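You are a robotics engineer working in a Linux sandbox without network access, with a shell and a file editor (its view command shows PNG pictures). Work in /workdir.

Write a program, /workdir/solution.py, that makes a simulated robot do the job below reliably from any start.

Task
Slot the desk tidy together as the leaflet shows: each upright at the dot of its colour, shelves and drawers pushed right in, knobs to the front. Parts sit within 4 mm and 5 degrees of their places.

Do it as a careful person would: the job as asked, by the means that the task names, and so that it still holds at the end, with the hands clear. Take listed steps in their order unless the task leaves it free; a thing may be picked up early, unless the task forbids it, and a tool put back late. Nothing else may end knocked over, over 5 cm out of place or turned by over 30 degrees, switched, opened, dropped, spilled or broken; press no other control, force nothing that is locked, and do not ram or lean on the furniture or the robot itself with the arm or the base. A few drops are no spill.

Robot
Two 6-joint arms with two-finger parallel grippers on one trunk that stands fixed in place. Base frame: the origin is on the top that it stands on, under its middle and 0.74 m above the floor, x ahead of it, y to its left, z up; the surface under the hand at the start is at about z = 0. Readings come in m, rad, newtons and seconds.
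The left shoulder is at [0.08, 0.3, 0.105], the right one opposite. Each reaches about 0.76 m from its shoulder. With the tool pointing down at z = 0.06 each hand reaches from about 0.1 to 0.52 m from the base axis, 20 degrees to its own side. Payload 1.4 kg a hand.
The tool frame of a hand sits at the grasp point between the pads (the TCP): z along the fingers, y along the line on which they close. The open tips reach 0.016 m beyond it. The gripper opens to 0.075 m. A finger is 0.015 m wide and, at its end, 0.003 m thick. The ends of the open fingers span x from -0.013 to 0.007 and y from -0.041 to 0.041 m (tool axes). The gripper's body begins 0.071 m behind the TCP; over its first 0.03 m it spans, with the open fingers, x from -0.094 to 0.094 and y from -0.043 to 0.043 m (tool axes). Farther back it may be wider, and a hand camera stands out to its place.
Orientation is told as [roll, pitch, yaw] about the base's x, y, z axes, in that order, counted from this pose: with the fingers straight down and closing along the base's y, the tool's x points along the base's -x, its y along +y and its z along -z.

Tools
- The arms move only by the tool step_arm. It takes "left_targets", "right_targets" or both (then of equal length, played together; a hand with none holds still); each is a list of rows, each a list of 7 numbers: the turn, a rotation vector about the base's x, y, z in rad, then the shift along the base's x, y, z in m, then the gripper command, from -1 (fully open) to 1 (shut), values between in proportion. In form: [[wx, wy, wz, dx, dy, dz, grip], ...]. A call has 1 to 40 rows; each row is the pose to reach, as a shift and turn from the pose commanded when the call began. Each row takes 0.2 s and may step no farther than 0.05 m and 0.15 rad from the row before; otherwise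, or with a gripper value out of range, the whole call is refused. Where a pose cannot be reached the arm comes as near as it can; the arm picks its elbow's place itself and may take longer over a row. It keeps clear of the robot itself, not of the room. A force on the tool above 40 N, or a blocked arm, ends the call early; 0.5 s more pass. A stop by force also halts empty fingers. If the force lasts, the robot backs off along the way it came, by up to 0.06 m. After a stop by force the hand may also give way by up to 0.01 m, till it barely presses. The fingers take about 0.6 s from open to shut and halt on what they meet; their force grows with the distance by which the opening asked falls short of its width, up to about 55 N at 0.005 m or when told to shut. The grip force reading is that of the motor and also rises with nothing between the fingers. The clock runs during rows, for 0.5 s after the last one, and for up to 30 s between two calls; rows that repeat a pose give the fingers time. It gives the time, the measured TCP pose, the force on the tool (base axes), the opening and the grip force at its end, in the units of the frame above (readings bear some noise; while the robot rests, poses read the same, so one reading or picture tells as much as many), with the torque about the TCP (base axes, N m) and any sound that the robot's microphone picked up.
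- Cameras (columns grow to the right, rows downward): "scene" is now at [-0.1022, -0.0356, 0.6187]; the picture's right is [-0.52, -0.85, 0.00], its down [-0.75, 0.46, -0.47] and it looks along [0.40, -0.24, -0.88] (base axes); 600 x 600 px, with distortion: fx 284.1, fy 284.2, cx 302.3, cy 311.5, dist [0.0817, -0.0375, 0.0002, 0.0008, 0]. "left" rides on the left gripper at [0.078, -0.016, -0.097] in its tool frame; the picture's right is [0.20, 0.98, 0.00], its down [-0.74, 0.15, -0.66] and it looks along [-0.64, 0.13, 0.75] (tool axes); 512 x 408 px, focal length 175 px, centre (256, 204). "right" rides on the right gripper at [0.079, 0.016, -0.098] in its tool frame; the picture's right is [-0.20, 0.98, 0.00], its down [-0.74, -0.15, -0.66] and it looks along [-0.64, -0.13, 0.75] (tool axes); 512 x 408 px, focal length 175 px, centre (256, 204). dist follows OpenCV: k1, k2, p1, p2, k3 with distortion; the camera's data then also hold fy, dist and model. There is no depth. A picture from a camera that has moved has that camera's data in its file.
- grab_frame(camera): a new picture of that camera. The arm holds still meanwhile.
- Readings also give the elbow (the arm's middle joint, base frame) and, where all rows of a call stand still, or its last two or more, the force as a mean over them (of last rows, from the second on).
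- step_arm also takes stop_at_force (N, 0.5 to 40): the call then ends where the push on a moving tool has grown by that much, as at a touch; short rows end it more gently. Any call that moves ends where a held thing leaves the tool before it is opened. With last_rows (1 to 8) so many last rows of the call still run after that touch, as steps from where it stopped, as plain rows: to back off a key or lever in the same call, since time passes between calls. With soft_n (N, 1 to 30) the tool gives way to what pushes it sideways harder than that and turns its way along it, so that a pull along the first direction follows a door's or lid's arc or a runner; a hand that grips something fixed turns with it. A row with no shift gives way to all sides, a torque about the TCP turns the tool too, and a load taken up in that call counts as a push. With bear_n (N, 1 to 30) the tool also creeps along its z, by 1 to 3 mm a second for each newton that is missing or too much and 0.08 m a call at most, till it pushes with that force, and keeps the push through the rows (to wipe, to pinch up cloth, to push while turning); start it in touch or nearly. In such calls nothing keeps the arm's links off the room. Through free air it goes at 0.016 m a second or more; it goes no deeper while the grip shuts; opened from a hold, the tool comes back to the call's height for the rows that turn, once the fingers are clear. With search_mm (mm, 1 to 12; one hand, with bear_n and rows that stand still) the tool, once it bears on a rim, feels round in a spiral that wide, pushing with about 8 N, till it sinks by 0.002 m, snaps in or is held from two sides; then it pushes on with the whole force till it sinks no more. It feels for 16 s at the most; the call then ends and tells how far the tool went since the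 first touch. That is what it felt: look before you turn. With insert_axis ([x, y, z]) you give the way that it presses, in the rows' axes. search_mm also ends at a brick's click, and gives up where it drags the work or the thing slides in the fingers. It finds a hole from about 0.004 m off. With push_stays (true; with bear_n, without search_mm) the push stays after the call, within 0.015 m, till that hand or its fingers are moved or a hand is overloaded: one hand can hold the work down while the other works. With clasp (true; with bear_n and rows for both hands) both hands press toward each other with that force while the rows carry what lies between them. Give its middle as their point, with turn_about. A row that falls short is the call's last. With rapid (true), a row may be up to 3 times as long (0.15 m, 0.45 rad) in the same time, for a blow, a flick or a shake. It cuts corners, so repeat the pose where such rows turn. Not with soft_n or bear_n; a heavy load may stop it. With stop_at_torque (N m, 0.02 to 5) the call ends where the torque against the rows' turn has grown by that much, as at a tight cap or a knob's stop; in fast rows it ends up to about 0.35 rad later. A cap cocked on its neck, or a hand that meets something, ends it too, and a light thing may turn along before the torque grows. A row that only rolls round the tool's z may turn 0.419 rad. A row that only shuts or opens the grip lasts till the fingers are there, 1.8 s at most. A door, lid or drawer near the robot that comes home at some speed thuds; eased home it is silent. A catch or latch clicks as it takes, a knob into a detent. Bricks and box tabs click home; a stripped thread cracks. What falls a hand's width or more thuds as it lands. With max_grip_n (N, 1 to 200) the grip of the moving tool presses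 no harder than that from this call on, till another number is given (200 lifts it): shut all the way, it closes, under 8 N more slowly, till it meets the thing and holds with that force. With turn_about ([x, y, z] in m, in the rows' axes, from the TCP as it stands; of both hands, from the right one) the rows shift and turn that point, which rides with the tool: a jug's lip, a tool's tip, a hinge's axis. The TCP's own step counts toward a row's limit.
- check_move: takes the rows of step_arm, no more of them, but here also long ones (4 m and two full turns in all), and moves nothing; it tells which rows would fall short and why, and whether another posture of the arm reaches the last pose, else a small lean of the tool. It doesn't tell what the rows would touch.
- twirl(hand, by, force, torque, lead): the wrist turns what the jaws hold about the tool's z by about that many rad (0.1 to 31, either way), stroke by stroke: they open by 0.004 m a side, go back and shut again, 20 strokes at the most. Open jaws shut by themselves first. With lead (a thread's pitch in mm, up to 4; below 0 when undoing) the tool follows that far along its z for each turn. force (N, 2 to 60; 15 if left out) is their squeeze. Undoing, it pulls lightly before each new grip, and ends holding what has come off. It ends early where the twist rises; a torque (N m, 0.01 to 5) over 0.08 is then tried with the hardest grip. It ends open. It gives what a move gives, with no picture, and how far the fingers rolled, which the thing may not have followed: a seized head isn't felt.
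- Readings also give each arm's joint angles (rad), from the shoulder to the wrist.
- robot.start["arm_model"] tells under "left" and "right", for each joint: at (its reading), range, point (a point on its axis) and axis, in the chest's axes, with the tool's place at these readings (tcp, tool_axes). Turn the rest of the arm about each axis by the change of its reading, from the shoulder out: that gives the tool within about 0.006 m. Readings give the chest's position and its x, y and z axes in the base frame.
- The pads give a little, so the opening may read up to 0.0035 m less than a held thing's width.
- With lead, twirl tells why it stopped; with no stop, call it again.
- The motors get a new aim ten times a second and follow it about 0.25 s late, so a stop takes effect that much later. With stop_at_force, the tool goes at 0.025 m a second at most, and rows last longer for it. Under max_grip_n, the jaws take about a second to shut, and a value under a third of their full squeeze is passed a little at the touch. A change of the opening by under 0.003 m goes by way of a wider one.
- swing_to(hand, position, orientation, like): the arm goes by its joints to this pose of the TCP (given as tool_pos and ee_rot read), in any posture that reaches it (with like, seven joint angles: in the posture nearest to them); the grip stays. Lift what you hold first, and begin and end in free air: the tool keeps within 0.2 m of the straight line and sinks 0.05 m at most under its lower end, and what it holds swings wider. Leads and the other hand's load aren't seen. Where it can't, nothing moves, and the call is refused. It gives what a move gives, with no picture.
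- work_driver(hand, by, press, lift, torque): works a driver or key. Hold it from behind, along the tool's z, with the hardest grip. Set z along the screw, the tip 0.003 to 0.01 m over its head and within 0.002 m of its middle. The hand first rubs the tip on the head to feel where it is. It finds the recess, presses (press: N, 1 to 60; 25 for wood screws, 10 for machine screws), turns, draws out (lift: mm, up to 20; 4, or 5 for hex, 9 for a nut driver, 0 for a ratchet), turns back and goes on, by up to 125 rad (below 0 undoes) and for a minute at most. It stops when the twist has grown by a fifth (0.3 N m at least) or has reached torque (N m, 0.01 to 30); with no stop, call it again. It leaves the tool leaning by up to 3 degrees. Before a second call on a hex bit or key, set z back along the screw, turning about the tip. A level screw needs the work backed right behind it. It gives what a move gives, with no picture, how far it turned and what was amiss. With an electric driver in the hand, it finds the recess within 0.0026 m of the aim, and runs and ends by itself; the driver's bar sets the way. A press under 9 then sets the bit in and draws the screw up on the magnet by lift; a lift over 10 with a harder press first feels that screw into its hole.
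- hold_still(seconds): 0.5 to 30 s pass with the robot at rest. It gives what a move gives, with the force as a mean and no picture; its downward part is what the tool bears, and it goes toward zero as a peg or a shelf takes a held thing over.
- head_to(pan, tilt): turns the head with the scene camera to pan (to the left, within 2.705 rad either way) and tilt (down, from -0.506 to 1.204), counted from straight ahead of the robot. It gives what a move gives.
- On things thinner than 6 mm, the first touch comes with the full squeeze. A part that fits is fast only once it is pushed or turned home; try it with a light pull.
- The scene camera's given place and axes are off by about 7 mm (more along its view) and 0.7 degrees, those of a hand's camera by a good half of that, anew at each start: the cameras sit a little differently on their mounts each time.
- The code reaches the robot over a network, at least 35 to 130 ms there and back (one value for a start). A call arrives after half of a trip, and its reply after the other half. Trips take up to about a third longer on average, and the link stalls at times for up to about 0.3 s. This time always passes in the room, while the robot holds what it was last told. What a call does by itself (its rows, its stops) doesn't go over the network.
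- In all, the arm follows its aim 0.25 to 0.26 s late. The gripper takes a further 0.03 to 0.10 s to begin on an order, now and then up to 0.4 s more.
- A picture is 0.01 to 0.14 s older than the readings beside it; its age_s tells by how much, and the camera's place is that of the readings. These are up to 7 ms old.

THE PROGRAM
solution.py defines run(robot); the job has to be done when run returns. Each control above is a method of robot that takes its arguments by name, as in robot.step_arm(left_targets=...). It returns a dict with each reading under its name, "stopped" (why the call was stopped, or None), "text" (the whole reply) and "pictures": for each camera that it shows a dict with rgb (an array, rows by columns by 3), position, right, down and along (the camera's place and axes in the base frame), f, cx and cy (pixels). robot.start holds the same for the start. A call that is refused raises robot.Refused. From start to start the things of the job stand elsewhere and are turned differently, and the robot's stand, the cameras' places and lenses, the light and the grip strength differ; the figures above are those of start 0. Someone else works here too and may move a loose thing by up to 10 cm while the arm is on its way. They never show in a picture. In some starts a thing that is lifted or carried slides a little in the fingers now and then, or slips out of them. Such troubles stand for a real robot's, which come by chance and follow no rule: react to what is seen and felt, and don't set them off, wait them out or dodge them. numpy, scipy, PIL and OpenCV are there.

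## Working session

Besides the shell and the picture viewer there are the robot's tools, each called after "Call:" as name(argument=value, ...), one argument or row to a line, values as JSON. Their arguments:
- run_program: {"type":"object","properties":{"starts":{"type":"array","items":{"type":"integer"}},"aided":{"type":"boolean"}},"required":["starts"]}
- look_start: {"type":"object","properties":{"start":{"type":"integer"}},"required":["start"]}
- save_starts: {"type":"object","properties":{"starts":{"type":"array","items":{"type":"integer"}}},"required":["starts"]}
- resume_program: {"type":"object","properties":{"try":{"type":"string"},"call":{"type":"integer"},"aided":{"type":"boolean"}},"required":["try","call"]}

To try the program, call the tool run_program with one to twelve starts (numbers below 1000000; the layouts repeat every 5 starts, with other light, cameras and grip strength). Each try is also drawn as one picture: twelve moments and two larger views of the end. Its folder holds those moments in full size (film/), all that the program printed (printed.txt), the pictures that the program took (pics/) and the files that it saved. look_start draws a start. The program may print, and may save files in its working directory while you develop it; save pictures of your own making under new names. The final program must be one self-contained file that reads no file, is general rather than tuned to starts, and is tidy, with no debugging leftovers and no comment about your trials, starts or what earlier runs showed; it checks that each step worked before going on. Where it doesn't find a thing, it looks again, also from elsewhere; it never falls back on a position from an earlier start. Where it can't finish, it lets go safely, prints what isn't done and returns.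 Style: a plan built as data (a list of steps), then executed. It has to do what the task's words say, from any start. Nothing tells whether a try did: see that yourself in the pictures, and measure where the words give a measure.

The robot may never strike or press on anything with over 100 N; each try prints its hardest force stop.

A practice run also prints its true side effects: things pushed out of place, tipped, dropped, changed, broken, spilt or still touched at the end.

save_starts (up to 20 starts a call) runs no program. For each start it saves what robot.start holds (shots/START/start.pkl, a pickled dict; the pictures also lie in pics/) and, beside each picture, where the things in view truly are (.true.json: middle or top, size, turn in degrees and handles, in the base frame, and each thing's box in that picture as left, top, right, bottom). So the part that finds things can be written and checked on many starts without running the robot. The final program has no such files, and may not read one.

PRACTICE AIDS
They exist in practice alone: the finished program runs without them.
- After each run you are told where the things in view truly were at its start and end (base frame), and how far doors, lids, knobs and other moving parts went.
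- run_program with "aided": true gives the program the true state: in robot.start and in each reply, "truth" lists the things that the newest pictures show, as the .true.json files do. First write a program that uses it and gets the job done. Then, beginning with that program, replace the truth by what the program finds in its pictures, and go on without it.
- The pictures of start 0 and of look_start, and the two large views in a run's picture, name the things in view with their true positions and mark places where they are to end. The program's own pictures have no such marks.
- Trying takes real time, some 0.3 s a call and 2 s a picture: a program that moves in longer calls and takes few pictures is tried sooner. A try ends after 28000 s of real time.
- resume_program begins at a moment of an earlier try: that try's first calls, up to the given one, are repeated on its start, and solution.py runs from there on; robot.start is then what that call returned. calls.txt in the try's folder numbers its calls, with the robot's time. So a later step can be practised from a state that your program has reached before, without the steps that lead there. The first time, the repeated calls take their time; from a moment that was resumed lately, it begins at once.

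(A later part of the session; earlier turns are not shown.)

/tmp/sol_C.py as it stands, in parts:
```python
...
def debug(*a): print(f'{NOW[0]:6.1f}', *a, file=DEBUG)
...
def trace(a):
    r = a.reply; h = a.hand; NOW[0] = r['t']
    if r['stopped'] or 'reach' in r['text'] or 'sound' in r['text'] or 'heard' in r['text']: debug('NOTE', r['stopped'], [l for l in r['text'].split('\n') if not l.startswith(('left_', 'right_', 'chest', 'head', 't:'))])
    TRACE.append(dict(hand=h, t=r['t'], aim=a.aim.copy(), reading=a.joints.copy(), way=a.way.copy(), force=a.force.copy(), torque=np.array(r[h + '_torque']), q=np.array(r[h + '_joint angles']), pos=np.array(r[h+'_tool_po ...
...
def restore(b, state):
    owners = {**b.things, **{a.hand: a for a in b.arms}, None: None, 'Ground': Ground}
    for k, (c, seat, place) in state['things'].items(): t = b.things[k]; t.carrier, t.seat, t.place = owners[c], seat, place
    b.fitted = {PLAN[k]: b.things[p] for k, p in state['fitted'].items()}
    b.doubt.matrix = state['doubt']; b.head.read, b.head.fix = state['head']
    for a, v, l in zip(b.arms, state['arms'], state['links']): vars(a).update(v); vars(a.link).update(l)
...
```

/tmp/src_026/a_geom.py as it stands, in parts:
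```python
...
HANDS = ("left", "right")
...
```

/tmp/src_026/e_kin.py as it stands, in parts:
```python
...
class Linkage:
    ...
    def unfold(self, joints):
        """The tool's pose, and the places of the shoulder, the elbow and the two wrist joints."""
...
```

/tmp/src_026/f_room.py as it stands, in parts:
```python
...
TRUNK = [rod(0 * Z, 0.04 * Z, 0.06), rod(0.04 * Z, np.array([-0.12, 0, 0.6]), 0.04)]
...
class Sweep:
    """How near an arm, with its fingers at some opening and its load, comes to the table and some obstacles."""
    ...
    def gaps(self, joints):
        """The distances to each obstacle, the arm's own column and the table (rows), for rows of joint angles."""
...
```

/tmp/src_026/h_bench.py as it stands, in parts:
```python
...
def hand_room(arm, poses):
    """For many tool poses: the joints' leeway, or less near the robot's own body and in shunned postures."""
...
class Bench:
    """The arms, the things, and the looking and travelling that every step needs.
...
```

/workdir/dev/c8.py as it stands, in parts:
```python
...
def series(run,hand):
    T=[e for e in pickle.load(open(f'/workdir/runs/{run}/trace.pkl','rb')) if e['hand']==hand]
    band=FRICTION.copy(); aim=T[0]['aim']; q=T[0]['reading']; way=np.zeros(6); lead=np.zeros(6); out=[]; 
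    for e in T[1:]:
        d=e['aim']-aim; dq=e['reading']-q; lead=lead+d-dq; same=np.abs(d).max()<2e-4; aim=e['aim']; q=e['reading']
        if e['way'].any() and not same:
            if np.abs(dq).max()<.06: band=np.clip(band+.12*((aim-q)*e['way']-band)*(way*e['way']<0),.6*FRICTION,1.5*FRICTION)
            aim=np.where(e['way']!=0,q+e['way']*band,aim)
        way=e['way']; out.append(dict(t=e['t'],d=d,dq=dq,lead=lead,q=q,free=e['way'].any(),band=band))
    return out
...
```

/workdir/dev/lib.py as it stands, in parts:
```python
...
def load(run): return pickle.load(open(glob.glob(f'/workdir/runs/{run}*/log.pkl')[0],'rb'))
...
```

```bash
cd /workdir; sed -n 1918,1965p runs/026_start6/debug.txt | cut -c1-260; grep -h "base pose\|^.* carry " runs/026_start6/debug.txt | cut -c1-200; grep -h "hold push in the pink" runs/022_start{51,56,71}/debug.txt
```

```text
1641.8   offsets [ 3.16 -6.87  3.39 -0.84  0.09  0.24] place [ 423.03 -302.32 -102.6 ] seen [0. 0. 0. 0. 0. 0.]
1641.8 zones [array([-1.05, -0.23]), array([-0.25,  0.31]), array([0.75, 1.03])]
1641.8 hold push in the pink drawer pink drawer right 0 40
1644.3 travel right 0.025 2 0.76 [ 0.95 -0.38  2.26  1.24  2.01  1.85]
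1652.9 find right pink drawer 0.8 245 [ 0.09 -0.37 -0.52  0.13 -0.29 -0.02]
1652.9   learn pink drawer 0 1.3
1652.9   offsets [ 0.87  0.04 -0.2   6.03 -0.32 -5.77] place [ 229.8  -211.71 -134.28] seen [ 0.48 -0.   -0.53  0.08 -0.24  0.01]
1654.6 find right pink drawer 0.74 236 [-0.21  0.39 -0.19  0.23 -0.17 -0.1 ]
1654.6   learn pink drawer 0 1.2
1654.6   offsets [ 0.91  0.04 -0.2   6.   -0.38 -5.76] place [ 229.79 -211.57 -134.3 ] seen [ 0.09  0.35 -0.22  0.16 -0.14 -0.05]
1655.8   settle [ 1.43  2.5  -2.43  4.35  4.1   1.14] [ 1.  1.  1. -1.  1.  1.] 0.7
1659.3 gripped pink drawer [ 0.28 -0.33 -0.25  0.18  0.56  0.11] 0.0481
1662.1   settle [ 1.88  4.51 -1.12  3.84  5.85  5.51] [ 1. -1. -1.  1. -1. -1.] 1.0
1662.1   held pink drawer 0.77 192 [ 0.35 -0.17  0.   -0.05  0.66 -0.47]
1662.1   held pink drawer 0.78 192 [ 0.26 -0.15  0.13 -0.    0.89 -0.46]
1662.1 travel right 0.025 4 0.54 [1.49 0.27 1.88 0.51 2.   0.88]
1669.6 find right base 0.74 412 [-3.97  0.35  0.8   0.14  0.35  0.33]
1669.6   learn base 0 2.5
1669.6   offsets [ 0.9   0.04 -0.06  6.01 -0.36 -5.72] place [310.53 106.97 -59.86] seen [-2.46  0.21  0.42  0.07  0.23  0.23]
1669.6   held pink drawer 0.74 192 [ 0.21 -0.07  0.3   0.17  0.85 -0.24]
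1669.6   held pink drawer 0.74 192 [ 0.27 -0.09  0.21  0.1   0.86 -0.3 ]
1669.6 == tuck pink drawer 0 [1 1 1]
1671.3   settle [  2.08  23.74  10.88 -61.61  53.43  24.04] [ 1.  1. -1. -1.  1.  1.] 12.06
1672.5   settle [  2.38  21.91  11.57 -65.35  53.58  22.91] [ 1.  1.  1. -1.  1.  1.] 12.46
1673.7   settle [  0.6    7.74  15.74 -68.22  48.16  24.63] [ 1.  1.  1. -1.  1.  1.] 12.78
1674.9   settle [ -0.25   6.47  16.9  -70.75  43.63  25.7 ] [ 1.  1.  1. -1.  1.  1.] 12.66
1674.9 find right base 0.69 459 [ 4.39 -0.63 -3.26 -0.29 -0.89 -0.58]
1674.9   learn base 0 7.2
1674.9   offsets [ 0.94 -0.06 -0.11  5.96 -0.44 -5.74] place [310.37 106.87 -59.98] seen [ 3.4  -0.83 -2.89 -0.23 -0.69 -0.37]
1674.9   held pink drawer 0.71 194 [ 0.4  -0.11  0.    0.01 -0.14 -0.05]
1674.9   held pink drawer 0.72 194 [ 0.51 -0.12 -0.06 -0.   -0.19 -0.03]
1676.4 NOTE stopped in row 3 (right hand): the force on the tool passed its limit at 42 N (the readings are from after the stop) (hand on the robot's body); the commanded pose is now the measured one ["right joints allow a turn about the tool's z of: [1.222, 0
1676.4 tuck trouble the right arm was stopped on its way
1678.1 NOTE None ["right hand out of reach, approached as far as the arm can: row 1 (row 1: the arm would meet the robot's body; short by 0.004 m and 0.0 rad)", "right joints allow a turn about the tool's z of: [1.222, 0.0]", 'stops so far: 1, the hardest at 4
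1678.1 == tuck pink drawer 1 [-1  1  1]
1680.5   settle [  22.89   26.01    2.81 -166.84  -13.01  143.57] [ 1.  1. -1.  1.  1.  1.] 42.62
1682.5   settle [  21.68   22.03    5.13 -161.05  -20.84  139.55] [ 1.  1.  1. -1. -1.  1.] 40.95
1683.7 NOTE None ["right hand out of reach, approached as far as the arm can: row 3 (row 3: the arm would meet the robot's body; short by 0.01 m and 0.052 rad)", "right joints allow a turn about the tool's z of: [0.698, 0.0]", 'stops so far: 1, the hardest at 
1683.7   settle [  22.93   20.3     6.84 -157.55  -18.28  134.68] [0. 0. 0. 0. 0. 0.] 39.82
1684.5 NOTE None ["right hand out of reach, approached as far as the arm can: row 1 (row 1: the arm would meet the robot's body; short by 0.013 m and 0.035 rad)", "right joints allow a turn about the tool's z of: [0.698, 0.0]", 'stops so far: 1, the hardest at
1684.5   settle [  22.93   20.2     6.57 -157.18  -18.28  134.68] [0. 0. 0. 0. 0. 0.] 39.83
1684.5 find right base 0.68 235 [-4.89  2.62  3.42  0.62  0.91  0.13]
1684.5   learn base 0 5.4
1684.5   offsets [ 0.96  0.02 -0.01  6.04 -0.44 -5.77] place [310.72 107.97 -59.85] seen [-2.99  1.63  2.77  0.46  0.69  0.03]
1684.5   held pink drawer 0.72 190 [ 0.55 -0.22 -0.11 -0.1   0.75 -0.45]
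1684.5   held pink drawer 0.73 192 [ 0.55 -0.23 -0.03 -0.08  0.96 -0.45]
1685.6 NOTE None ["right hand out of reach, approached as far as the arm can: row 1 (row 1: the arm would meet the robot's body; short by 0.012 m and 0.052 rad)", "right joints allow a turn about the tool's z of: [0.698, 0.0]", 'stops so far: 1, the hardest at
1685.6   settle [  22.93    7.47    9.17 -196.47  -10.67  114.38] [0. 0. 0. 0. 0. 0.] 50.62
 102.7 base pose [295.   112.44  -0.     0.     0.   -60.  ] 0.028 [0.2  0.11 0.23 0.23 0.25 0.19 0.17 0.08 0.16 0.08 0.08 0.22 0.25]
 102.7 carry left 0.25 [295.   112.44  -0.     0.     0.   -60.  ]
 202.4 base pose [310.   109.07  -0.     0.     0.   -60.  ] 0.02 [0.18 0.12 0.23 0.23 0.25 0.19 0.19 0.11 0.16 0.08 0.08 0.25 0.25]
 202.4 carry left 0.25 [310.   109.07  -0.     0.     0.   -60.  ]
 102.5 hold push in the pink drawer pink drawer right 0 40 0.18
 102.5 hold push in the pink drawer pink drawer right 0 40 0.18
 133.8 hold push in the pink drawer pink drawer right 0 40 0.19
 133.8 hold push in the pink drawer pink drawer right 0 40 0.19
1177.5 hold push in the pink drawer pink drawer right 0 40 0.19
1190.4 hold push in the pink drawer pink drawer right 0 40 0.19
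1216.0 hold push in the pink drawer pink drawer right 0 40 0.19
 102.2 hold push in the pink drawer pink drawer left 0 40 0.19
 102.2 hold push in the pink drawer pink drawer left 0 40 0.19
 136.3 hold push in the pink drawer pink drawer left 0 40 0.2
 136.3 hold push in the pink drawer pink drawer left 0 40 0.2
1202.8 hold push in the pink drawer pink drawer left 0 40 0.18
1237.3 hold push in the pink drawer pink drawer left 0 40 0.18
 101.8 hold push in the pink drawer pink drawer right 0 40 0.19
 101.8 hold push in the pink drawer pink drawer right 0 40 0.19
 132.0 hold push in the pink drawer pink drawer right 0 40 0.19
 132.0 hold push in the pink drawer pink drawer right 0 40 0.19
1168.9 hold push in the pink drawer pink drawer right 0 40 0.18
1201.5 hold push in the pink drawer pink drawer right 0 40 0.19
```

```bash
cd /workdir; ls runs/026_start6/film | head -20; grep -c . runs/026_start6/calls.txt; grep -l "robot's body" runs/*/debug.txt
```

```text
00_0s.png
01_117s.png
02_419s.png
03_714s.png
04_1111s.png
05_1307s.png
06_1423s.png
07_1612s.png
08_1893s.png
09_2068s.png
10_2300s.png
11_2511s.png
1214
runs/018_start20/debug.txt
runs/025_start3/debug.txt
runs/026_start6/debug.txt
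runs/026_start7/debug.txt
```

```bash
cd /workdir/dev; grep -n "robot's body" ../runs/018_start20/debug.txt ../runs/025_start3/debug.txt ../runs/026_start7/debug.txt | cut -c1-250 | head -20; cat > g1.py <<'E'
from lib import *
run=sys.argv[1]; t0,t1=float(sys.argv[2]),float(sys.argv[3])
b=Bench(FakeRobot); restore(b,pickle.load(open(glob.glob(f'/workdir/runs/{run}/state{sys.argv[4]}.pkl')[0],'rb')))
T=pickle.load(open(f'/workdir/runs/{run}/trace.pkl','rb'))
for e in T:
    if t0<=e['t']<=t1:
        a=b.arms[HANDS.index(e['hand'])]; q=e['reading']
        pose,pl=a.link.unfold(q); told,pt=a.told.unfold(q)
        sw=Sweep(a,[(h,np.eye(4)) for h in TRUNK],0.048)
        g=sw.gaps(q[None])[:,0]
        print(round(e['t'],1),e['hand'],q,'room',round(float(hand_room(a,pose)),3),'gaps',g[:3],'wrist',pl[2],pl[3],'cam',(pose@a.mount)[:3,3],'tcp',pose[:3,3],'F',e['force'])
E
python3 g1.py 026_start6 1668 1685 12
```

```text
../runs/018_start20/debug.txt:175:  91.3 NOTE None ["right hand out of reach, approached as far as the arm can: row 3 (row 3: the arm would meet the robot's body; short by 0.007 m and 0.0 rad)", "right joints allow a turn about the tool's z of: [2.09
../runs/018_start20/debug.txt:179:  92.3 NOTE None ["right hand out of reach, approached as far as the arm can: row 1 (row 1: the arm would meet the robot's body; short by 0.011 m and 0.0 rad)", "right joints allow a turn about the tool's z of: [2.09
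../runs/018_start20/debug.txt:181:  93.1 NOTE None ["right hand out of reach, approached as far as the arm can: row 1 (row 1: the arm would meet the robot's body; short by 0.011 m and 0.017 rad)", "right joints allow a turn about the tool's z of: [2.
../runs/018_start20/debug.txt:183:  93.9 NOTE None ["right hand out of reach, approached as far as the arm can: row 1 (row 1: the arm would meet the robot's body; short by 0.01 m and 0.017 rad)", "right joints allow a turn about the tool's z of: [2.0
../runs/018_start20/debug.txt:185:  94.7 NOTE None ["right hand out of reach, approached as far as the arm can: row 1 (row 1: the arm would meet the robot's body; short by 0.009 m and 0.017 rad)", "right joints allow a turn about the tool's z of: [2.
../runs/018_start20/debug.txt:187:  95.5 NOTE None ["right hand out of reach, approached as far as the arm can: row 1 (row 1: the arm would meet the robot's body; short by 0.01 m and 0.017 rad)", "right joints allow a turn about the tool's z of: [2.0
../runs/018_start20/debug.txt:255: 125.1 NOTE None ["right hand out of reach, approached as far as the arm can: row 3 (row 3: the arm would meet the robot's body; short by 0.01 m and 0.017 rad)", "right joints allow a turn about the tool's z of: [2.0
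../runs/018_start20/debug.txt:259: 126.0 NOTE None ["right hand out of reach, approached as far as the arm can: row 1 (row 1: the arm would meet the robot's body; short by 0.012 m and 0.017 rad)", "right joints allow a turn about the tool's z of: [2.
../runs/018_start20/debug.txt:261: 126.8 NOTE None ["right hand out of reach, approached as far as the arm can: row 1 (row 1: the arm would meet the robot's body; short by 0.012 m and 0.017 rad)", "right joints allow a turn about the tool's z of: [2.
../runs/018_start20/debug.txt:263: 127.6 NOTE None ["right hand out of reach, approached as far as the arm can: row 1 (row 1: the arm would meet the robot's body; short by 0.013 m and 0.017 rad)", "right joints allow a turn about the tool's z of: [2.
../runs/018_start20/debug.txt:265: 128.4 NOTE None ["right hand out of reach, approached as far as the arm can: row 1 (row 1: the arm would meet the robot's body; short by 0.011 m and 0.017 rad)", "right joints allow a turn about the tool's z of: [2.
../runs/018_start20/debug.txt:267: 129.2 NOTE None ["right hand out of reach, approached as far as the arm can: row 1 (row 1: the arm would meet the robot's body; short by 0.011 m and 0.017 rad)", "right joints allow a turn about the tool's z of: [2.
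../runs/018_start20/debug.txt:335: 159.1 NOTE None ["right hand out of reach, approached as far as the arm can: row 3 (row 3: the arm would meet the robot's body; short by 0.009 m and 0.0 rad)", "right joints allow a turn about the tool's z of: [2.09
../runs/018_start20/debug.txt:339: 160.2 NOTE None ["right hand out of reach, approached as far as the arm can: row 1 (row 1: the arm would meet the robot's body; short by 0.012 m and 0.017 rad)", "right joints allow a turn about the tool's z of: [2.
../runs/018_start20/debug.txt:341: 160.9 NOTE None ["right hand out of reach, approached as far as the arm can: row 1 (row 1: the arm would meet the robot's body; short by 0.012 m and 0.017 rad)", "right joints allow a turn about the tool's z of: [2.
../runs/018_start20/debug.txt:343: 161.7 NOTE None ["right hand out of reach, approached as far as the arm can: row 1 (row 1: the arm would meet the robot's body; short by 0.012 m and 0.017 rad)", "right joints allow a turn about the tool's z of: [2.
../runs/018_start20/debug.txt:345: 162.5 NOTE None ["right hand out of reach, approached as far as the arm can: row 1 (row 1: the arm would meet the robot's body; short by 0.013 m and 0.017 rad)", "right joints allow a turn about the tool's z of: [2.
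../runs/018_start20/debug.txt:347: 163.3 NOTE None ["right hand out of reach, approached as far as the arm can: row 1 (row 1: the arm would meet the robot's body; short by 0.01 m and 0.017 rad)", "right joints allow a turn about the tool's z of: [2.0
../runs/025_start3/debug.txt:898: 685.0 NOTE None ["right hand out of reach, approached as far as the arm can: row 8 (row 8: the arm would meet the robot's body; short by 0.006 m and 0.0 rad)", "right joints allow a turn about the tool's z of: [2.443
../runs/026_start7/debug.txt:1693:1615.0 NOTE None ["right hand out of reach, approached as far as the arm can: row 39 (row 39: the arm would meet the robot's body; short by 0.006 m and 0.017 rad)", "right joints allow a turn about the tool's z of: [
1669.6 right [1.48 0.24 1.87 0.56 1.96 0.86] room 0.026 gaps [-0.    0.01  0.04] wrist [0.11 0.02 0.28] [0.11 0.05 0.21] cam [0.05 0.02 0.09] tcp [0.15 0.08 0.05] F [ 1.7 -4.2  7.3]
1671.3 right [1.48 0.26 1.85 0.56 1.94 0.84] room 0.025 gaps [-0.    0.01  0.04] wrist [0.11 0.03 0.28] [0.11 0.05 0.21] cam [0.05 0.02 0.09] tcp [0.15 0.08 0.04] F [ 2.9 -6.1 14.8]
1672.5 right [1.48 0.26 1.85 0.56 1.94 0.85] room 0.024 gaps [-0.    0.    0.04] wrist [0.11 0.03 0.28] [0.11 0.05 0.21] cam [0.05 0.02 0.09] tcp [0.15 0.08 0.04] F [ 4.1 -7.2 26.3]
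1673.7 right [1.48 0.28 1.85 0.57 1.95 0.84] room 0.023 gaps [-0.01  0.    0.04] wrist [0.11 0.03 0.28] [0.11 0.05 0.21] cam [0.05 0.02 0.08] tcp [0.15 0.08 0.04] F [ 4.3 -8.4 33. ]
1674.9 right [1.48 0.28 1.84 0.57 1.95 0.84] room 0.022 gaps [-0.01  0.    0.04] wrist [0.11 0.03 0.28] [0.11 0.05 0.21] cam [0.05 0.02 0.08] tcp [0.15 0.08 0.04] F [  3.8 -11.7  36. ]
1676.4 right [1.48 0.29 1.82 0.58 1.93 0.82] room 0.03 gaps [-0.    0.01  0.04] wrist [0.11 0.03 0.28] [0.11 0.06 0.21] cam [0.05 0.02 0.09] tcp [0.15 0.08 0.04] F [1.2 0.9 5.7]
1677.3 right [1.48 0.29 1.82 0.58 1.93 0.82] room 0.028 gaps [-0.    0.01  0.04] wrist [0.11 0.03 0.28] [0.11 0.06 0.21] cam [0.05 0.02 0.09] tcp [0.15 0.08 0.04] F [0.1 0.6 3.4]
1678.1 right [1.48 0.29 1.82 0.59 1.93 0.82] room 0.027 gaps [-0.    0.01  0.04] wrist [0.11 0.03 0.28] [0.11 0.06 0.21] cam [0.05 0.02 0.09] tcp [0.15 0.08 0.04] F [1.3 0.6 2.9]
1680.5 right [1.48 0.37 1.71 0.84 2.08 0.99] room 0.033 gaps [-0.    0.01  0.04] wrist [0.11 0.06 0.28] [0.11 0.06 0.21] cam [0.05 0.02 0.09] tcp [0.16 0.05 0.04] F [ 8.8 -8.2 10.6]
1682.5 right [1.48 0.37 1.71 0.84 2.08 1.  ] room 0.04 gaps [-0.    0.01  0.04] wrist [0.11 0.06 0.28] [0.11 0.06 0.21] cam [0.05 0.02 0.08] tcp [0.16 0.05 0.04] F [ 16.7 -12.6  24.8]
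1683.7 right [1.48 0.37 1.7  0.83 2.08 1.  ] room 0.045 gaps [-0.    0.01  0.04] wrist [0.11 0.06 0.28] [0.11 0.07 0.21] cam [0.05 0.02 0.08] tcp [0.16 0.05 0.04] F [ 17.8 -13.6  29.3]
1684.5 right [1.48 0.37 1.7  0.83 2.08 1.  ] room 0.045 gaps [-0.    0.01  0.04] wrist [0.11 0.06 0.28] [0.11 0.07 0.21] cam [0.05 0.02 0.08] tcp [0.16 0.05 0.04] F [ 18.8 -12.5  28.3]
```

```bash
cd /workdir/dev; cat > g2.py <<'E'
from lib import *
for run in sorted(glob.glob('/workdir/runs/02[0-6]*')):
    try:
        n=max(int(f.split('state')[1][:-4]) for f in glob.glob(run+'/state*.pkl'))
        b=Bench(FakeRobot); restore(b,pickle.load(open(f'{run}/state{n}.pkl','rb')))
        T=pickle.load(open(f'{run}/trace.pkl','rb'))
    except Exception as e: print(run,e); continue
    out=[]
    for a in b.arms:
        E=[e for e in T if e['hand']==a.hand]
        q=np.array([e['reading'] for e in E]); ok=np.isfinite(q).all(1); q=q[ok]; E=[e for e,k in zip(E,ok) if k]
        g=Sweep(a,[(h,np.eye(4)) for h in TRUNK],0.048).gaps(q)[:2]
        k=g.min(0).argmin(); pose=a.link.pose(q[k])
        out.append(f"{a.hand} {g[:,k]*1000} t={E[k]['t']:.0f} cam {(pose@a.mount)[:3,3]*1000} F {E[k]['force']}" if g.min()<0.015 else '')
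    if any(out): print(run[14:],*out)
E
sed -i 's/^for run/np.set_printoptions(precision=0,floatmode="fixed")\nfor run/' g2.py; python3 g2.py
```

```text
020_start29  right [14. 34.] t=1436 cam [ 74. -44.  80.] F [-1. -2. -1.]
021_start37 left [14. 30.] t=689 cam [ 63.  50. 100.] F [ 1.  4. -1.] right [ 2. 19.] t=1199 cam [50. 55. 73.] F [-0. -0.  2.]
022_start51 left [14.  8.] t=769 cam [ 40.  38. 116.] F [1. 1. 1.] right [-17.  -1.] t=1246 cam [36. 40. 79.] F [-1. -2. -1.]
022_start71 left [24.  8.] t=769 cam [ 35.  43. 126.] F [0. 1. 1.] right [-11.  -0.] t=1234 cam [27. 46. 81.] F [-0. -4. -1.]
022_start85  right [12. 14.] t=953 cam [ 26. -60. 101.] F [0. 0. 4.]
/workdir/runs/023_start0 max() iterable argument is empty
/workdir/runs/023_start2 max() iterable argument is empty
/workdir/runs/023_start3 max() iterable argument is empty
/workdir/runs/023_start4 max() iterable argument is empty
/workdir/runs/023_start6 max() iterable argument is empty
/workdir/runs/024_start0 max() iterable argument is empty
/workdir/runs/024_start2 max() iterable argument is empty
/workdir/runs/024_start3 max() iterable argument is empty
/workdir/runs/024_start4 max() iterable argument is empty
/workdir/runs/024_start6 max() iterable argument is empty
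025_start3  right [40.  7.] t=685 cam [ 119. -169.  262.] F [ 1. -1. -0.]
026_start0  right [ 8. 24.] t=1039 cam [ 32. -70.  79.] F [1. 0. 3.]
026_start2  right [13. 29.] t=1497 cam [65. 56. 76.] F [-0.  0.  2.]
026_start4  right [ 7. 24.] t=1611 cam [57. 56. 83.] F [-1. -4. -1.]
026_start6 left [28. 13.] t=947 cam [ 52.  20. 125.] F [-1. -0.  0.] right [-6. 11.] t=1720 cam [53. 34. 79.] F [-0.  3.  1.]
026_start7 left [12. 26.] t=852 cam [ 60.  46. 100.] F [ 0. -1.  1.] right [ 5. 22.] t=1615 cam [59. 51. 59.] F [-0.  1.  2.]
```

View /workdir/runs/026_start6/film/07_1612s.png

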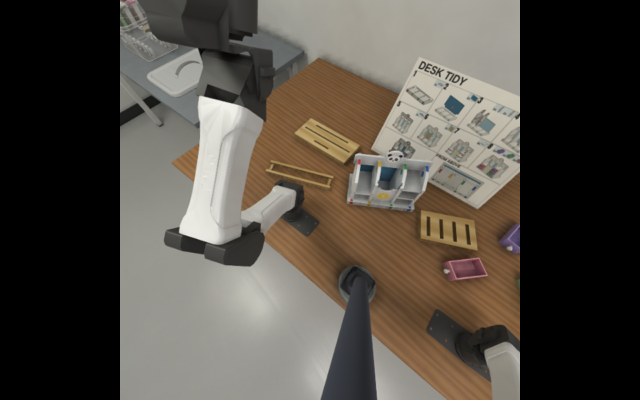

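```bash
cd /workdir; cat > dev/g3.py <<'E'
import glob,re
for f in sorted(glob.glob('/workdir/runs/02[0-6]*/debug.txt')):
    L=open(f).read().split('\n'); run=[]; ctx=''
    for i,l in enumerate(L):
        if '== tuck' in l or 'hold ' in l or 'gripped' in l or ' push ' in l or 'TROUBLE' in l: ctx=l.strip()[:60]
        if '  settle' in l: run.append(float(l.split()[-1]))
        elif 'NOTE' in l: pass
        else:
            if len(run)>1 and run[1]>4: print(f[14:-10],ctx,run)
            run=[]
E
python3 dev/g3.py | cut -c1-150
```

```text
020_start27 1439.3 hold push in the mint drawer mint drawer left 3 68 0. [31.81, 31.78, 31.68, 31.65]
020_start27 1446.1 hold push in the mint drawer mint drawer left 1 58 0. [21.66, 23.55, 23.6, 23.72]
020_start27 1451.3 hold push in the mint drawer mint drawer left 1 58 0. [24.25, 24.25, 24.34, 24.33]
020_start27 1456.8 hold push in the mint drawer mint drawer left 1 58 0. [24.36, 24.35, 24.44, 24.44]
020_start27 1462.0 TROUBLE the mint drawer cannot be taken up [24.71, 24.71, 24.73, 24.73]
020_start27 1491.9 hold push in the mint drawer mint drawer left 1 58 0. [31.78, 31.75, 31.75, 31.73]
020_start27 1496.9 hold push in the mint drawer mint drawer left 1 58 0. [31.74, 31.72, 31.72, 31.64]
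020_start27 1502.2 hold push in the mint drawer mint drawer left 1 58 0. [31.58, 31.58, 31.55, 31.55]
020_start27 1507.2 hold push in the mint drawer mint drawer left 1 58 0. [31.55, 31.55, 31.55, 31.53]
020_start27 1512.2 hold push in the mint drawer mint drawer left 1 58 0. [31.46, 31.46, 31.46, 31.46]
020_start27 1517.2 hold push in the mint drawer mint drawer left 1 58 0. [31.39, 31.37, 31.37, 31.37]
020_start27 1522.3 hold push in the mint drawer mint drawer left 1 58 0. [31.2, 31.2, 31.2, 31.2]
020_start27 1527.5 TROUBLE the mint drawer cannot be taken up [31.19, 31.19, 31.19, 31.09]
020_start27 1557.2 hold push in the mint drawer mint drawer left 1 58 0. [31.94, 31.83, 31.79, 31.7]
020_start27 1562.2 hold push in the mint drawer mint drawer left 1 58 0. [30.94, 30.82, 30.82, 30.57]
020_start27 1567.2 hold push in the mint drawer mint drawer left 1 58 0. [30.49, 30.38, 30.38, 30.38]
020_start27 1572.4 hold push in the mint drawer mint drawer left 1 58 0. [30.17, 30.17, 30.15, 30.15]
020_start27 1577.3 hold push in the mint drawer mint drawer left 1 58 0. [30.06, 30.06, 29.95, 29.95]
020_start27 1582.4 hold push in the mint drawer mint drawer left 1 58 0. [30.02, 30.0, 29.99, 29.99]
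020_start27 1587.4 hold push in the mint drawer mint drawer left 1 58 0. [29.85, 29.85, 29.85, 29.75]
020_start27 1587.4 hold push in the mint drawer mint drawer left 1 58 0. [29.47, 29.37, 29.37, 29.27]
020_start29 534.6 == tuck panda rail 0 [1 1 1] [2.85, 5.21, 2.42, 0.91]
020_start33 514.1 gripped panda rail [-1.54 -0.16 -1.03 -0.07 -0.01 -0.1 [2.33, 6.05, 1.05]
020_start34 735.0 gripped shelf 3 [ 0.28 -0.16  0.06  0.14  0.13 -0.25]  [1.64, 5.33, 4.07, 2.56, 2.35, 5.19, 4.64, 4.93, 2.72, 5.83, 6.21, 2.01, 5.14
020_start34 1077.3 gripped shelf 2 [ 0.05 -0.54  0.68 -0.11  0.14 -0.13] [1.17, 5.12, 5.53, 3.09, 0.63, 5.41, 5.85, 5.23, 3.5, 5.17, 4.99, 3.51, 1.97,
020_start55 215.7 gripped back board [ 2.2   0.46  0.42  0.29  0.33 -0.7 [4.64, 4.54, 1.42]
020_start55 1663.4 gripped purple drawer [ 1.17  0.27  0.65 -0.28  0.32  [5.03, 6.06, 0.2]
021_start38 108.8 == tuck back board 0 [1 1 1] [8.35, 5.61, 5.78, 5.94]
021_start39 229.3 == tuck red upright 0 [1 1 1] [3.78, 4.14, 1.58, 0.83]
021_start42 290.2 == tuck yellow upright 0 [1 1 1] [6.59, 6.86, 4.95, 6.28]
021_start43 1276.5 TROUBLE no hand can bring the shelf 1 to its place [6.06, 5.01, 4.84, 4.54]
021_start43 1944.6 == tuck purple drawer 0 [1 1 1] [2.19, 4.46, 1.13, 1.98]
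021_start44 856.4 == tuck shelf 2 0 [1 1 1] [1.95, 5.69, 7.58, 5.29]
021_start44 1132.5 == tuck shelf 3 1 [-1  1  1] [1.06, 6.18, 3.43, 1.69]
021_start70 129.5 gripped base [ 0.32  0.01 -0.55 -0.   -0.02  0.17] 0.0 [7.52, 11.15, 7.25, 5.55]
021_start70 1227.4 == tuck shelf 1 0 [1 1 1] [5.59, 5.42, 1.59, 1.94]
021_start70 1552.0 push right 0.31 [ 0.    0.77 -0.64] [-0.   -0.64 -0.7 [2.3, 5.8, 4.48, 0.87]
022_start48 368.2 == tuck green upright 0 [1 1 1] [3.91, 4.06, 1.59, 2.57]
022_start48 1267.3 push right 0.31 [-0.43  0.75 -0.5 ] [ 0.25 -0.43 -0.8 [6.72, 5.16, 0.66]
022_start49 1362.0 push left 0.33 [ 0.    0.87 -0.5 ] [-0.   -0.5  -0.87 [5.59, 4.69, 2.3, 4.98]
022_start56 240.3 == tuck red upright 0 [1 1 1] [1.92, 8.52, 6.01, 4.49]
022_start56 1519.4 == tuck purple drawer 0 [1 1 1] [2.88, 4.24, 3.15, 0.7]
022_start85 990.1 push left 0.33 [ 0.    0.87 -0.5 ] [-0.   -0.5  -0.87] [2.81, 7.01, 2.78, 1.86]
023_start0 146.2 gripped base [-0.41 -0.01 -0.53 -0.16 -0.22 -0.07] 0.0 [1.25, 12.08, 8.38, 11.04, 12.29]
023_start0 543.3 gripped lemon panel [-1.53 -0.88 -0.72  0.09 -0.19  0. [2.03, 6.32, 1.96, 0.65]
024_start0 229.5 gripped back board [ 0.05  0.78 -2.14  0.19  0.   -0.1 [5.77, 5.67, 0.88]
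025_start4 384.0 == tuck green upright 0 [1 1 1] [1.35, 4.1, 1.94, 1.7]
025_start4 1088.5 gripped shelf 3 [ 0.38  0.56 -0.09 -0.11 -0.07 -0.13] [1.47, 5.51, 6.08, 5.03, 4.32, 6.06, 5.29, 4.69, 4.17, 5.22, 4.4, 3.02, 3.8, 6
025_start8 525.2 == tuck panda rail 0 [1 1 1] [41.32, 30.8, 23.08]
026_start0 1996.0 gripped mint drawer [ 0.76  1.14 -0.28 -0.28 -0.06  0 [1.69, 4.81, 3.55, 1.9]
026_start11 1240.2 == tuck green upright 0 [1 1 1] [9.44, 6.4, 8.05, 8.29]
026_start11 1240.2 == tuck green upright 0 [1 1 1] [15.63, 14.76, 14.56, 14.69]
026_start11 1240.2 == tuck green upright 0 [1 1 1] [14.91, 15.97, 13.58, 12.73]
026_start11 1267.5 == tuck green upright 1 [-1  1  1] [28.96, 27.44, 25.19, 14.63]
026_start11 1277.7 == tuck green upright 2 [1 1 1] [41.74, 37.72, 31.82, 26.72]
026_start11 1277.7 == tuck green upright 2 [1 1 1] [33.89, 69.01, 61.78]
026_start11 1294.8 == tuck green upright 3 [-1  1  1] [31.61, 24.5, 21.44, 19.11]
026_start11 1294.8 == tuck green upright 3 [-1  1  1] [30.48, 34.62, 42.14, 38.17]
026_start11 1294.8 == tuck green upright 3 [-1  1  1] [37.02, 32.77, 6.64, 9.99]
026_start11 1327.2 == tuck green upright 4 [1 1 1] [112.29, 38.79, 46.86, 38.42]
026_start11 1327.2 == tuck green upright 4 [1 1 1] [22.54, 14.99, 8.7, 5.04]
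026_start11 1476.3 == tuck blue upright 0 [1 1 1] [13.83, 10.87, 10.01, 18.55]
026_start11 1476.3 == tuck blue upright 0 [1 1 1] [23.32, 20.43, 20.15, 18.62]
026_start11 1476.3 == tuck blue upright 0 [1 1 1] [15.42, 10.69, 13.88]
026_start11 1499.1 == tuck blue upright 1 [-1  1  1] [25.63, 22.24, 20.24, 18.21]
026_start11 1499.1 == tuck blue upright 1 [-1  1  1] [12.62, 7.96, 9.52, 6.8]
026_start11 1516.7 == tuck blue upright 2 [1 1 1] [22.58, 20.57, 19.72, 13.67]
026_start11 1516.7 == tuck blue upright 2 [1 1 1] [10.27, 9.72, 8.85]
026_start11 1531.1 == tuck blue upright 3 [-1  1  1] [23.34, 20.63, 17.42, 14.66]
026_start11 1531.1 == tuck blue upright 3 [-1  1  1] [13.98, 10.89, 11.38, 8.31]
026_start11 1531.1 == tuck blue upright 3 [-1  1  1] [13.5, 10.82, 11.74]
026_start11 1552.1 == tuck blue upright 4 [1 1 1] [22.37, 18.95, 17.05, 15.47]
026_start11 1552.1 == tuck blue upright 4 [1 1 1] [10.66, 9.52, 6.93, 7.33]
026_start11 1588.0 == tuck blue upright 5 [-1  1  1] [12.54, 12.05, 8.8, 8.84]
026_start11 1588.0 == tuck blue upright 5 [-1  1  1] [12.05, 11.03, 8.36, 7.26]
026_start11 1588.0 == tuck blue upright 5 [-1  1  1] [11.12, 7.52, 5.56, 3.02]
026_start11 1613.9 == tuck blue upright 6 [1 1 1] [11.29, 8.46, 7.95, 7.32]
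026_start11 1613.9 == tuck blue upright 6 [1 1 1] [6.69, 4.98, 4.11, 3.62]
026_start11 1613.9 == tuck blue upright 6 [1 1 1] [5.03, 5.01, 4.74, 3.97]
026_start11 1649.0 == tuck blue upright 7 [-1  1  1] [10.62, 9.86, 6.76, 4.64]
026_start11 1649.0 == tuck blue upright 7 [-1  1  1] [5.31, 4.79, 3.18, 3.45]
026_start11 1881.6 == tuck blue upright 6 [1 1 1] [6.73, 4.44, 3.54, 2.43]
026_start11 2333.3 hold stand the back board in the base back board left [7.81, 9.0, 3.79, 5.97]
026_start3 311.8 == tuck red upright 0 [1 1 1] [5.41, 4.82, 5.02, 5.17]
026_start3 549.4 == tuck yellow upright 0 [1 1 1] [12.82, 15.24, 14.47, 14.39]
026_start3 549.4 == tuck yellow upright 0 [1 1 1] [7.81, 6.24, 6.73, 7.42]
026_start3 549.4 == tuck yellow upright 0 [1 1 1] [7.49, 7.83, 7.11, 6.8]
026_start3 1462.5 == tuck blue upright 2 [1 1 1] [23.61, 17.0]
026_start3 1531.6 == tuck blue upright 4 [1 1 1] [23.21, 16.02]
026_start3 1686.3 TROUBLE the blue upright does not go in [24.0, 18.09, 9.33, 16.43]
026_start4 349.2 == tuck yellow upright 0 [1 1 1] [3.07, 8.51, 1.34]
026_start6 1669.6 == tuck pink drawer 0 [1 1 1] [12.06, 12.46, 12.78, 12.66]
026_start6 1678.1 == tuck pink drawer 1 [-1  1  1] [42.62, 40.95, 39.82, 39.83]
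026_start6 1678.1 == tuck pink drawer 1 [-1  1  1] [50.62, 50.64, 50.64, 50.63]
026_start6 1678.1 == tuck pink drawer 1 [-1  1  1] [50.58, 50.58, 50.67, 50.64]
026_start6 1702.6 == tuck pink drawer 3 [-1  1  1] [41.56, 38.99, 38.99, 38.77]
026_start6 1702.6 == tuck pink drawer 3 [-1  1  1] [41.0, 40.95, 40.84, 40.84]
026_start6 1702.6 == tuck pink drawer 3 [-1  1  1] [40.57, 40.57, 40.56, 40.46]
026_start6 1720.6 == tuck pink drawer 4 [1 1 1] [34.07, 34.39, 34.51, 34.61]
026_start7 886.0 push right [ 0.    0.87 -0.5 ] [-0.   -0.5  -0.87] [4.39, 8.12, 6.36, 2.0]
026_start8 1579.0 push right [-0.43  0.75 -0.5 ] [ 0.25 -0.43 -0.87] [6.26, 4.44, 0.7]
026_start9 546.5 == tuck green upright 0 [1 1 1] [6.35, 4.45, 3.22, 2.57]
026_start9 581.8 == tuck green upright 1 [-1  1  1] [13.81, 6.44, 2.17]
026_start9 803.5 == tuck green upright 0 [1 1 1] [3.88, 4.07, 3.89, 2.5]
026_start9 931.7 == tuck green upright 4 [1 1 1] [3.51, 4.68, 1.18]
026_start9 1276.3 == tuck green upright 7 [-1  1  1] [1.36, 8.52, 5.37, 6.74, 6.42, 11.4, 7.75, 2.72, 1.79, 16.79, 0.88]
026_start9 1392.8 == tuck blue upright 0 [1 1 1] [9.46, 4.16, 0.82]
026_start9 1426.4 == tuck blue upright 1 [-1  1  1] [5.76, 5.31, 4.88, 4.41]
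026_start9 1426.4 == tuck blue upright 1 [-1  1  1] [14.66, 5.59, 4.17, 3.14]
026_start9 1460.7 == tuck blue upright 2 [1 1 1] [24.15, 4.57, 2.13]
026_start9 2207.5 == tuck blue upright 7 [-1  1  1] [5.34, 4.28, 3.41, 2.94, 21.4, 21.33, 13.0, 4.57, 11.42, 4.02, 3.49, 2.78]
026_start9 2336.6 == tuck back board 0 [-1 -1  1] [15.35, 10.39, 9.52, 8.88]
026_start9 2336.6 == tuck back board 0 [-1 -1  1] [25.16, 23.92]
```

```bash
cd /workdir/dev; grep -n "DROP\|FALLEN\|hold push\|stopover\|handover" ../runs/026_start7/debug.txt | grep -A8 "hold push in the pink" | tail -22 | cut -c1-170; python3 d2.py 026_start7@pink@v | cut -c1-150; cp ../v/a.png ../v/b.png;  python3 d2.py 026_start20@mint@v | cut -c1-150
```

```text
258: 150.0 hold push in the mint drawer mint drawer left 0 40
260: 150.0 hold push in the purple drawer purple drawer right 0 56
925: 733.6 hold push in the left shelf shelf 1 left 0 58
940: 756.2 DROP 0.07 [246.55 430.77  71.43  -4.26 151.58   4.99]
989: 784.3 FALLEN shelf 1 0.82 [290.98 432.92   9.16  -8.1    9.12 -84.46] [0.29 0.43 0.01]
1013: 795.0 hold push in the left shelf shelf 1 left 0 58
--
1570:1459.1 hold push in the pink drawer pink drawer right 1 58
1571:1459.1 stopover pink drawer right [ 330.  -112.5    0.    -0.    -0.  -135. ]
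1586:1482.8 DROP 0.01 [ 268.28 -277.37   56.76   -1.92 -161.96   -0.05]
1633:1531.3 FALLEN pink drawer 0.74 [ 228.68 -284.94    4.3    -3.64    4.22   88.58] [ 0.23 -0.28  0.02]
1654:1544.3 hold push in the pink drawer pink drawer right 1 58
1655:1544.3 stopover pink drawer right [ 330.   -152.24    0.     -0.     -0.   -135.  ]
1673:1586.0 hold push in the pink drawer pink drawer right 1 58
1859:1866.2 hold push in the mint drawer mint drawer right 0 40
1860:1866.2 stopover mint drawer right [ 270.   -312.24    0.     -0.     -0.   -135.  ]
1874:1891.4 DROP 0.21 [ 296.62 -339.62   44.56  -55.61 -135.7   -17.84]
1904:1918.5 hold push in the mint drawer mint drawer right 0 40
1905:1918.5 stopover mint drawer right [ 250.   -333.27    0.      0.      0.    -45.  ]
1925:1950.0 hold push in the mint drawer mint drawer right 0 40
2089:2149.8 hold push in the purple drawer purple drawer right 2 46
2103:2171.3 DROP 0.08 [ 322.6  -192.91   56.25  -18.34  162.35    1.77]
   lie 0.88 [0.96 0.6  0.96 0.41] 0.01 [ 222.69 -277.39   15.85   -1.42   -0.14  -90.75]
   lie 0.96 [0.66 0.93 0.41 0.93] 0.6 [ 234.92 -277.53   15.47  125.61 -127.39    0.32]
   lie 0.87 [0.96 0.59 0.96 0.4 ] 0.01 [ 222.68 -277.39   15.85   -1.42   -0.14  -90.75]
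   lie 0.93 [0.74 0.93 0.37 0.93] 0.56 [ 234.98 -277.35   15.24    0.26    0.74   89.31]
   lie 0.79 [0.47 0.97 0.37 0.98] 0.02 [ 223.03 -277.21   15.43 -128.   -126.38    1.05]
   lie 0.61 [0.42 0.42 0.44 0.44] 0.21 [ 222.26 -278.27   25.63  -66.4   -86.92  -65.07]
   lie 0.46 [0.52 0.6  0.43 0.6 ] -0.32 [ 230.84 -267.95   36.7    58.73  -60.38   77.73]
   lie 0.5 [0.59 0.42 0.27 0.57] -0.12 [ 214.7  -279.24   36.89   58.17   54.76  -76.16]
   lie 0.49 [0.42 0.41 0.39 0.42] 0.05 [ 232.57 -274.07   28.62  -77.26   69.4    65.  ]
   lie 0.99 [0.5  0.75 0.48 0.92] 0.58 [ 234.82 -277.26   15.72  126.22 -127.71   -0.64]
   lie 0.88 [0.76 0.96 0.41 0.96] 0.01 [ 222.65 -277.24   15.9    -1.      0.32  -90.68]
   lie 0.93 [0.82 0.74 0.93 0.37] 0.57 [ 234.74 -277.45   15.61    0.1     1.09   89.28]
   lie 0.89 [0.52 0.69 0.69 0.7 ] 0.29 [ 222.7  -283.37   22.45  127.65  125.64   -1.8 ]
   lie 0.87 [0.76 0.75 0.96 0.4 ] 0.0 [ 222.7  -277.28   15.82   -1.1     0.17  -90.7 ]
   lie 0.87 [0.57 0.49 0.58 0.48] 0.79 [ 227.29 -272.89   33.51  116.83 -131.19   -9.61]
   lie 0.88 [0.51 0.69 0.69 0.7 ] 0.29 [ 222.7  -283.39   22.44  127.66  125.63   -1.83]
   lie 0.93 [0.73 0.93 0.38 0.93] 0.56 [ 234.98 -277.35   15.24    0.25    0.74   89.31]
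   lie 0.98 [0.93 0.47 0.93 0.41] 0.64 [ 234.73 -277.69   15.8   125.21 -127.15    0.84]
   lie 0.88 [0.82 0.59 0.96 0.41] 0.01 [ 222.69 -277.39   15.85   -1.42   -0.14  -90.75]
   lie 0.94 [0.93 0.56 0.93 0.37] 0.6 [ 234.72 -277.57   15.64   -0.22    1.44   89.23]
   lie 0.8 [0.74 0.69 0.97 0.37] 0.01 [ 222.64 -277.3    16.06 -128.09 -126.36    1.65]
026_start7 drop pink drawer 1509 3 3.9 s 0.67 [ 234.73 -277.69   15.8   125.21 -127.15    0.84] low -2.8
   lie -0.65 [0.04 0.02 0.03 0.02] -0.4 [ 192.51 -760.1    20.73   -0.15   -0.56 -120.58]
   lie 1.22 [0.8  0.9  0.9  0.91] 0.76 [ 352.   -673.78   17.4    -0.33   -0.24   45.25]
   lie 1.02 [0.64 0.9  0.93 0.9 ] 0.05 [ 346.7  -665.47   16.36  165.62   69.22   -0.47]
   lie 1.19 [0.88 0.87 0.87 0.87] 0.73 [ 355.22 -673.82   16.48   69.25 -165.85    0.6 ]
   lie 1.13 [0.95 0.92 0.95 0.92] 0.05 [ 346.66 -665.47   16.27   -0.45   -0.46 -134.66]
   lie 0.89 [0.58 0.61 0.56 0.6 ] 0.76 [ 341.83 -663.52   33.84   19.9   -53.29   43.15]
   lie 0.72 [0.66 0.66 0.64 0.65] 0.05 [ 335.63 -665.82   20.63 -128.56  -54.63  -75.63]
   lie 0.98 [0.65 0.67 0.66 0.67] 0.8 [ 339.86 -661.5    34.13  -51.67  114.57   21.54]
   lie 0.69 [0.59 0.64 0.59 0.55] 0.05 [ 331.06 -647.17   41.59   67.21   26.76 -118.97]
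   lie 1.21 [0.9  0.9  0.91 0.9 ] 0.71 [ 355.18 -673.82   16.36   -0.3     0.37   45.29]
   lie 1.01 [0.8  0.9  0.92 0.9 ] 0.05 [ 346.71 -665.52   16.3   165.56   69.27   -0.46]
   lie 1.19 [0.9  0.87 0.87 0.87] 0.73 [ 355.22 -673.83   16.46   69.26 -165.85    0.61]
   lie 1.13 [0.94 0.92 0.95 0.92] 0.05 [ 346.66 -665.47   16.26   -0.45   -0.46 -134.66]
   lie 1.21 [0.91 0.9  0.91 0.9 ] 0.71 [ 355.18 -673.86   16.32   -0.31    0.37   45.31]
   lie 1.01 [0.9  0.92 0.9  0.92] 0.05 [ 343.54 -665.39   17.22  165.66   69.06    0.54]
   lie 1.19 [0.9  0.87 0.87 0.87] 0.73 [ 355.22 -673.82   16.48   69.24 -165.85    0.6 ]
   lie 1.12 [0.93 0.94 0.92 0.95] 0.05 [ 343.46 -665.32   17.33    0.32   -0.49 -134.73]
   lie 1.21 [0.9  0.9  0.91 0.9 ] 0.71 [ 355.18 -673.84   16.35   -0.3     0.37   45.3 ]
   lie 1.01 [0.79 0.92 0.9  0.92] 0.05 [ 343.56 -665.42   17.2   165.76   69.08    0.47]
   lie 1.19 [0.87 0.87 0.87 0.87] 0.73 [ 355.22 -673.83   16.47   69.25 -165.85    0.61]
   lie 1.12 [0.93 0.95 0.92 0.95] 0.05 [ 343.48 -665.34   17.31    0.31   -0.46 -134.74]
026_start20 drop mint drawer 1887 3 3.5 s 0.9 [ 355.18 -673.84   16.35   -0.3     0.37   45.3 ] low -1.5
```

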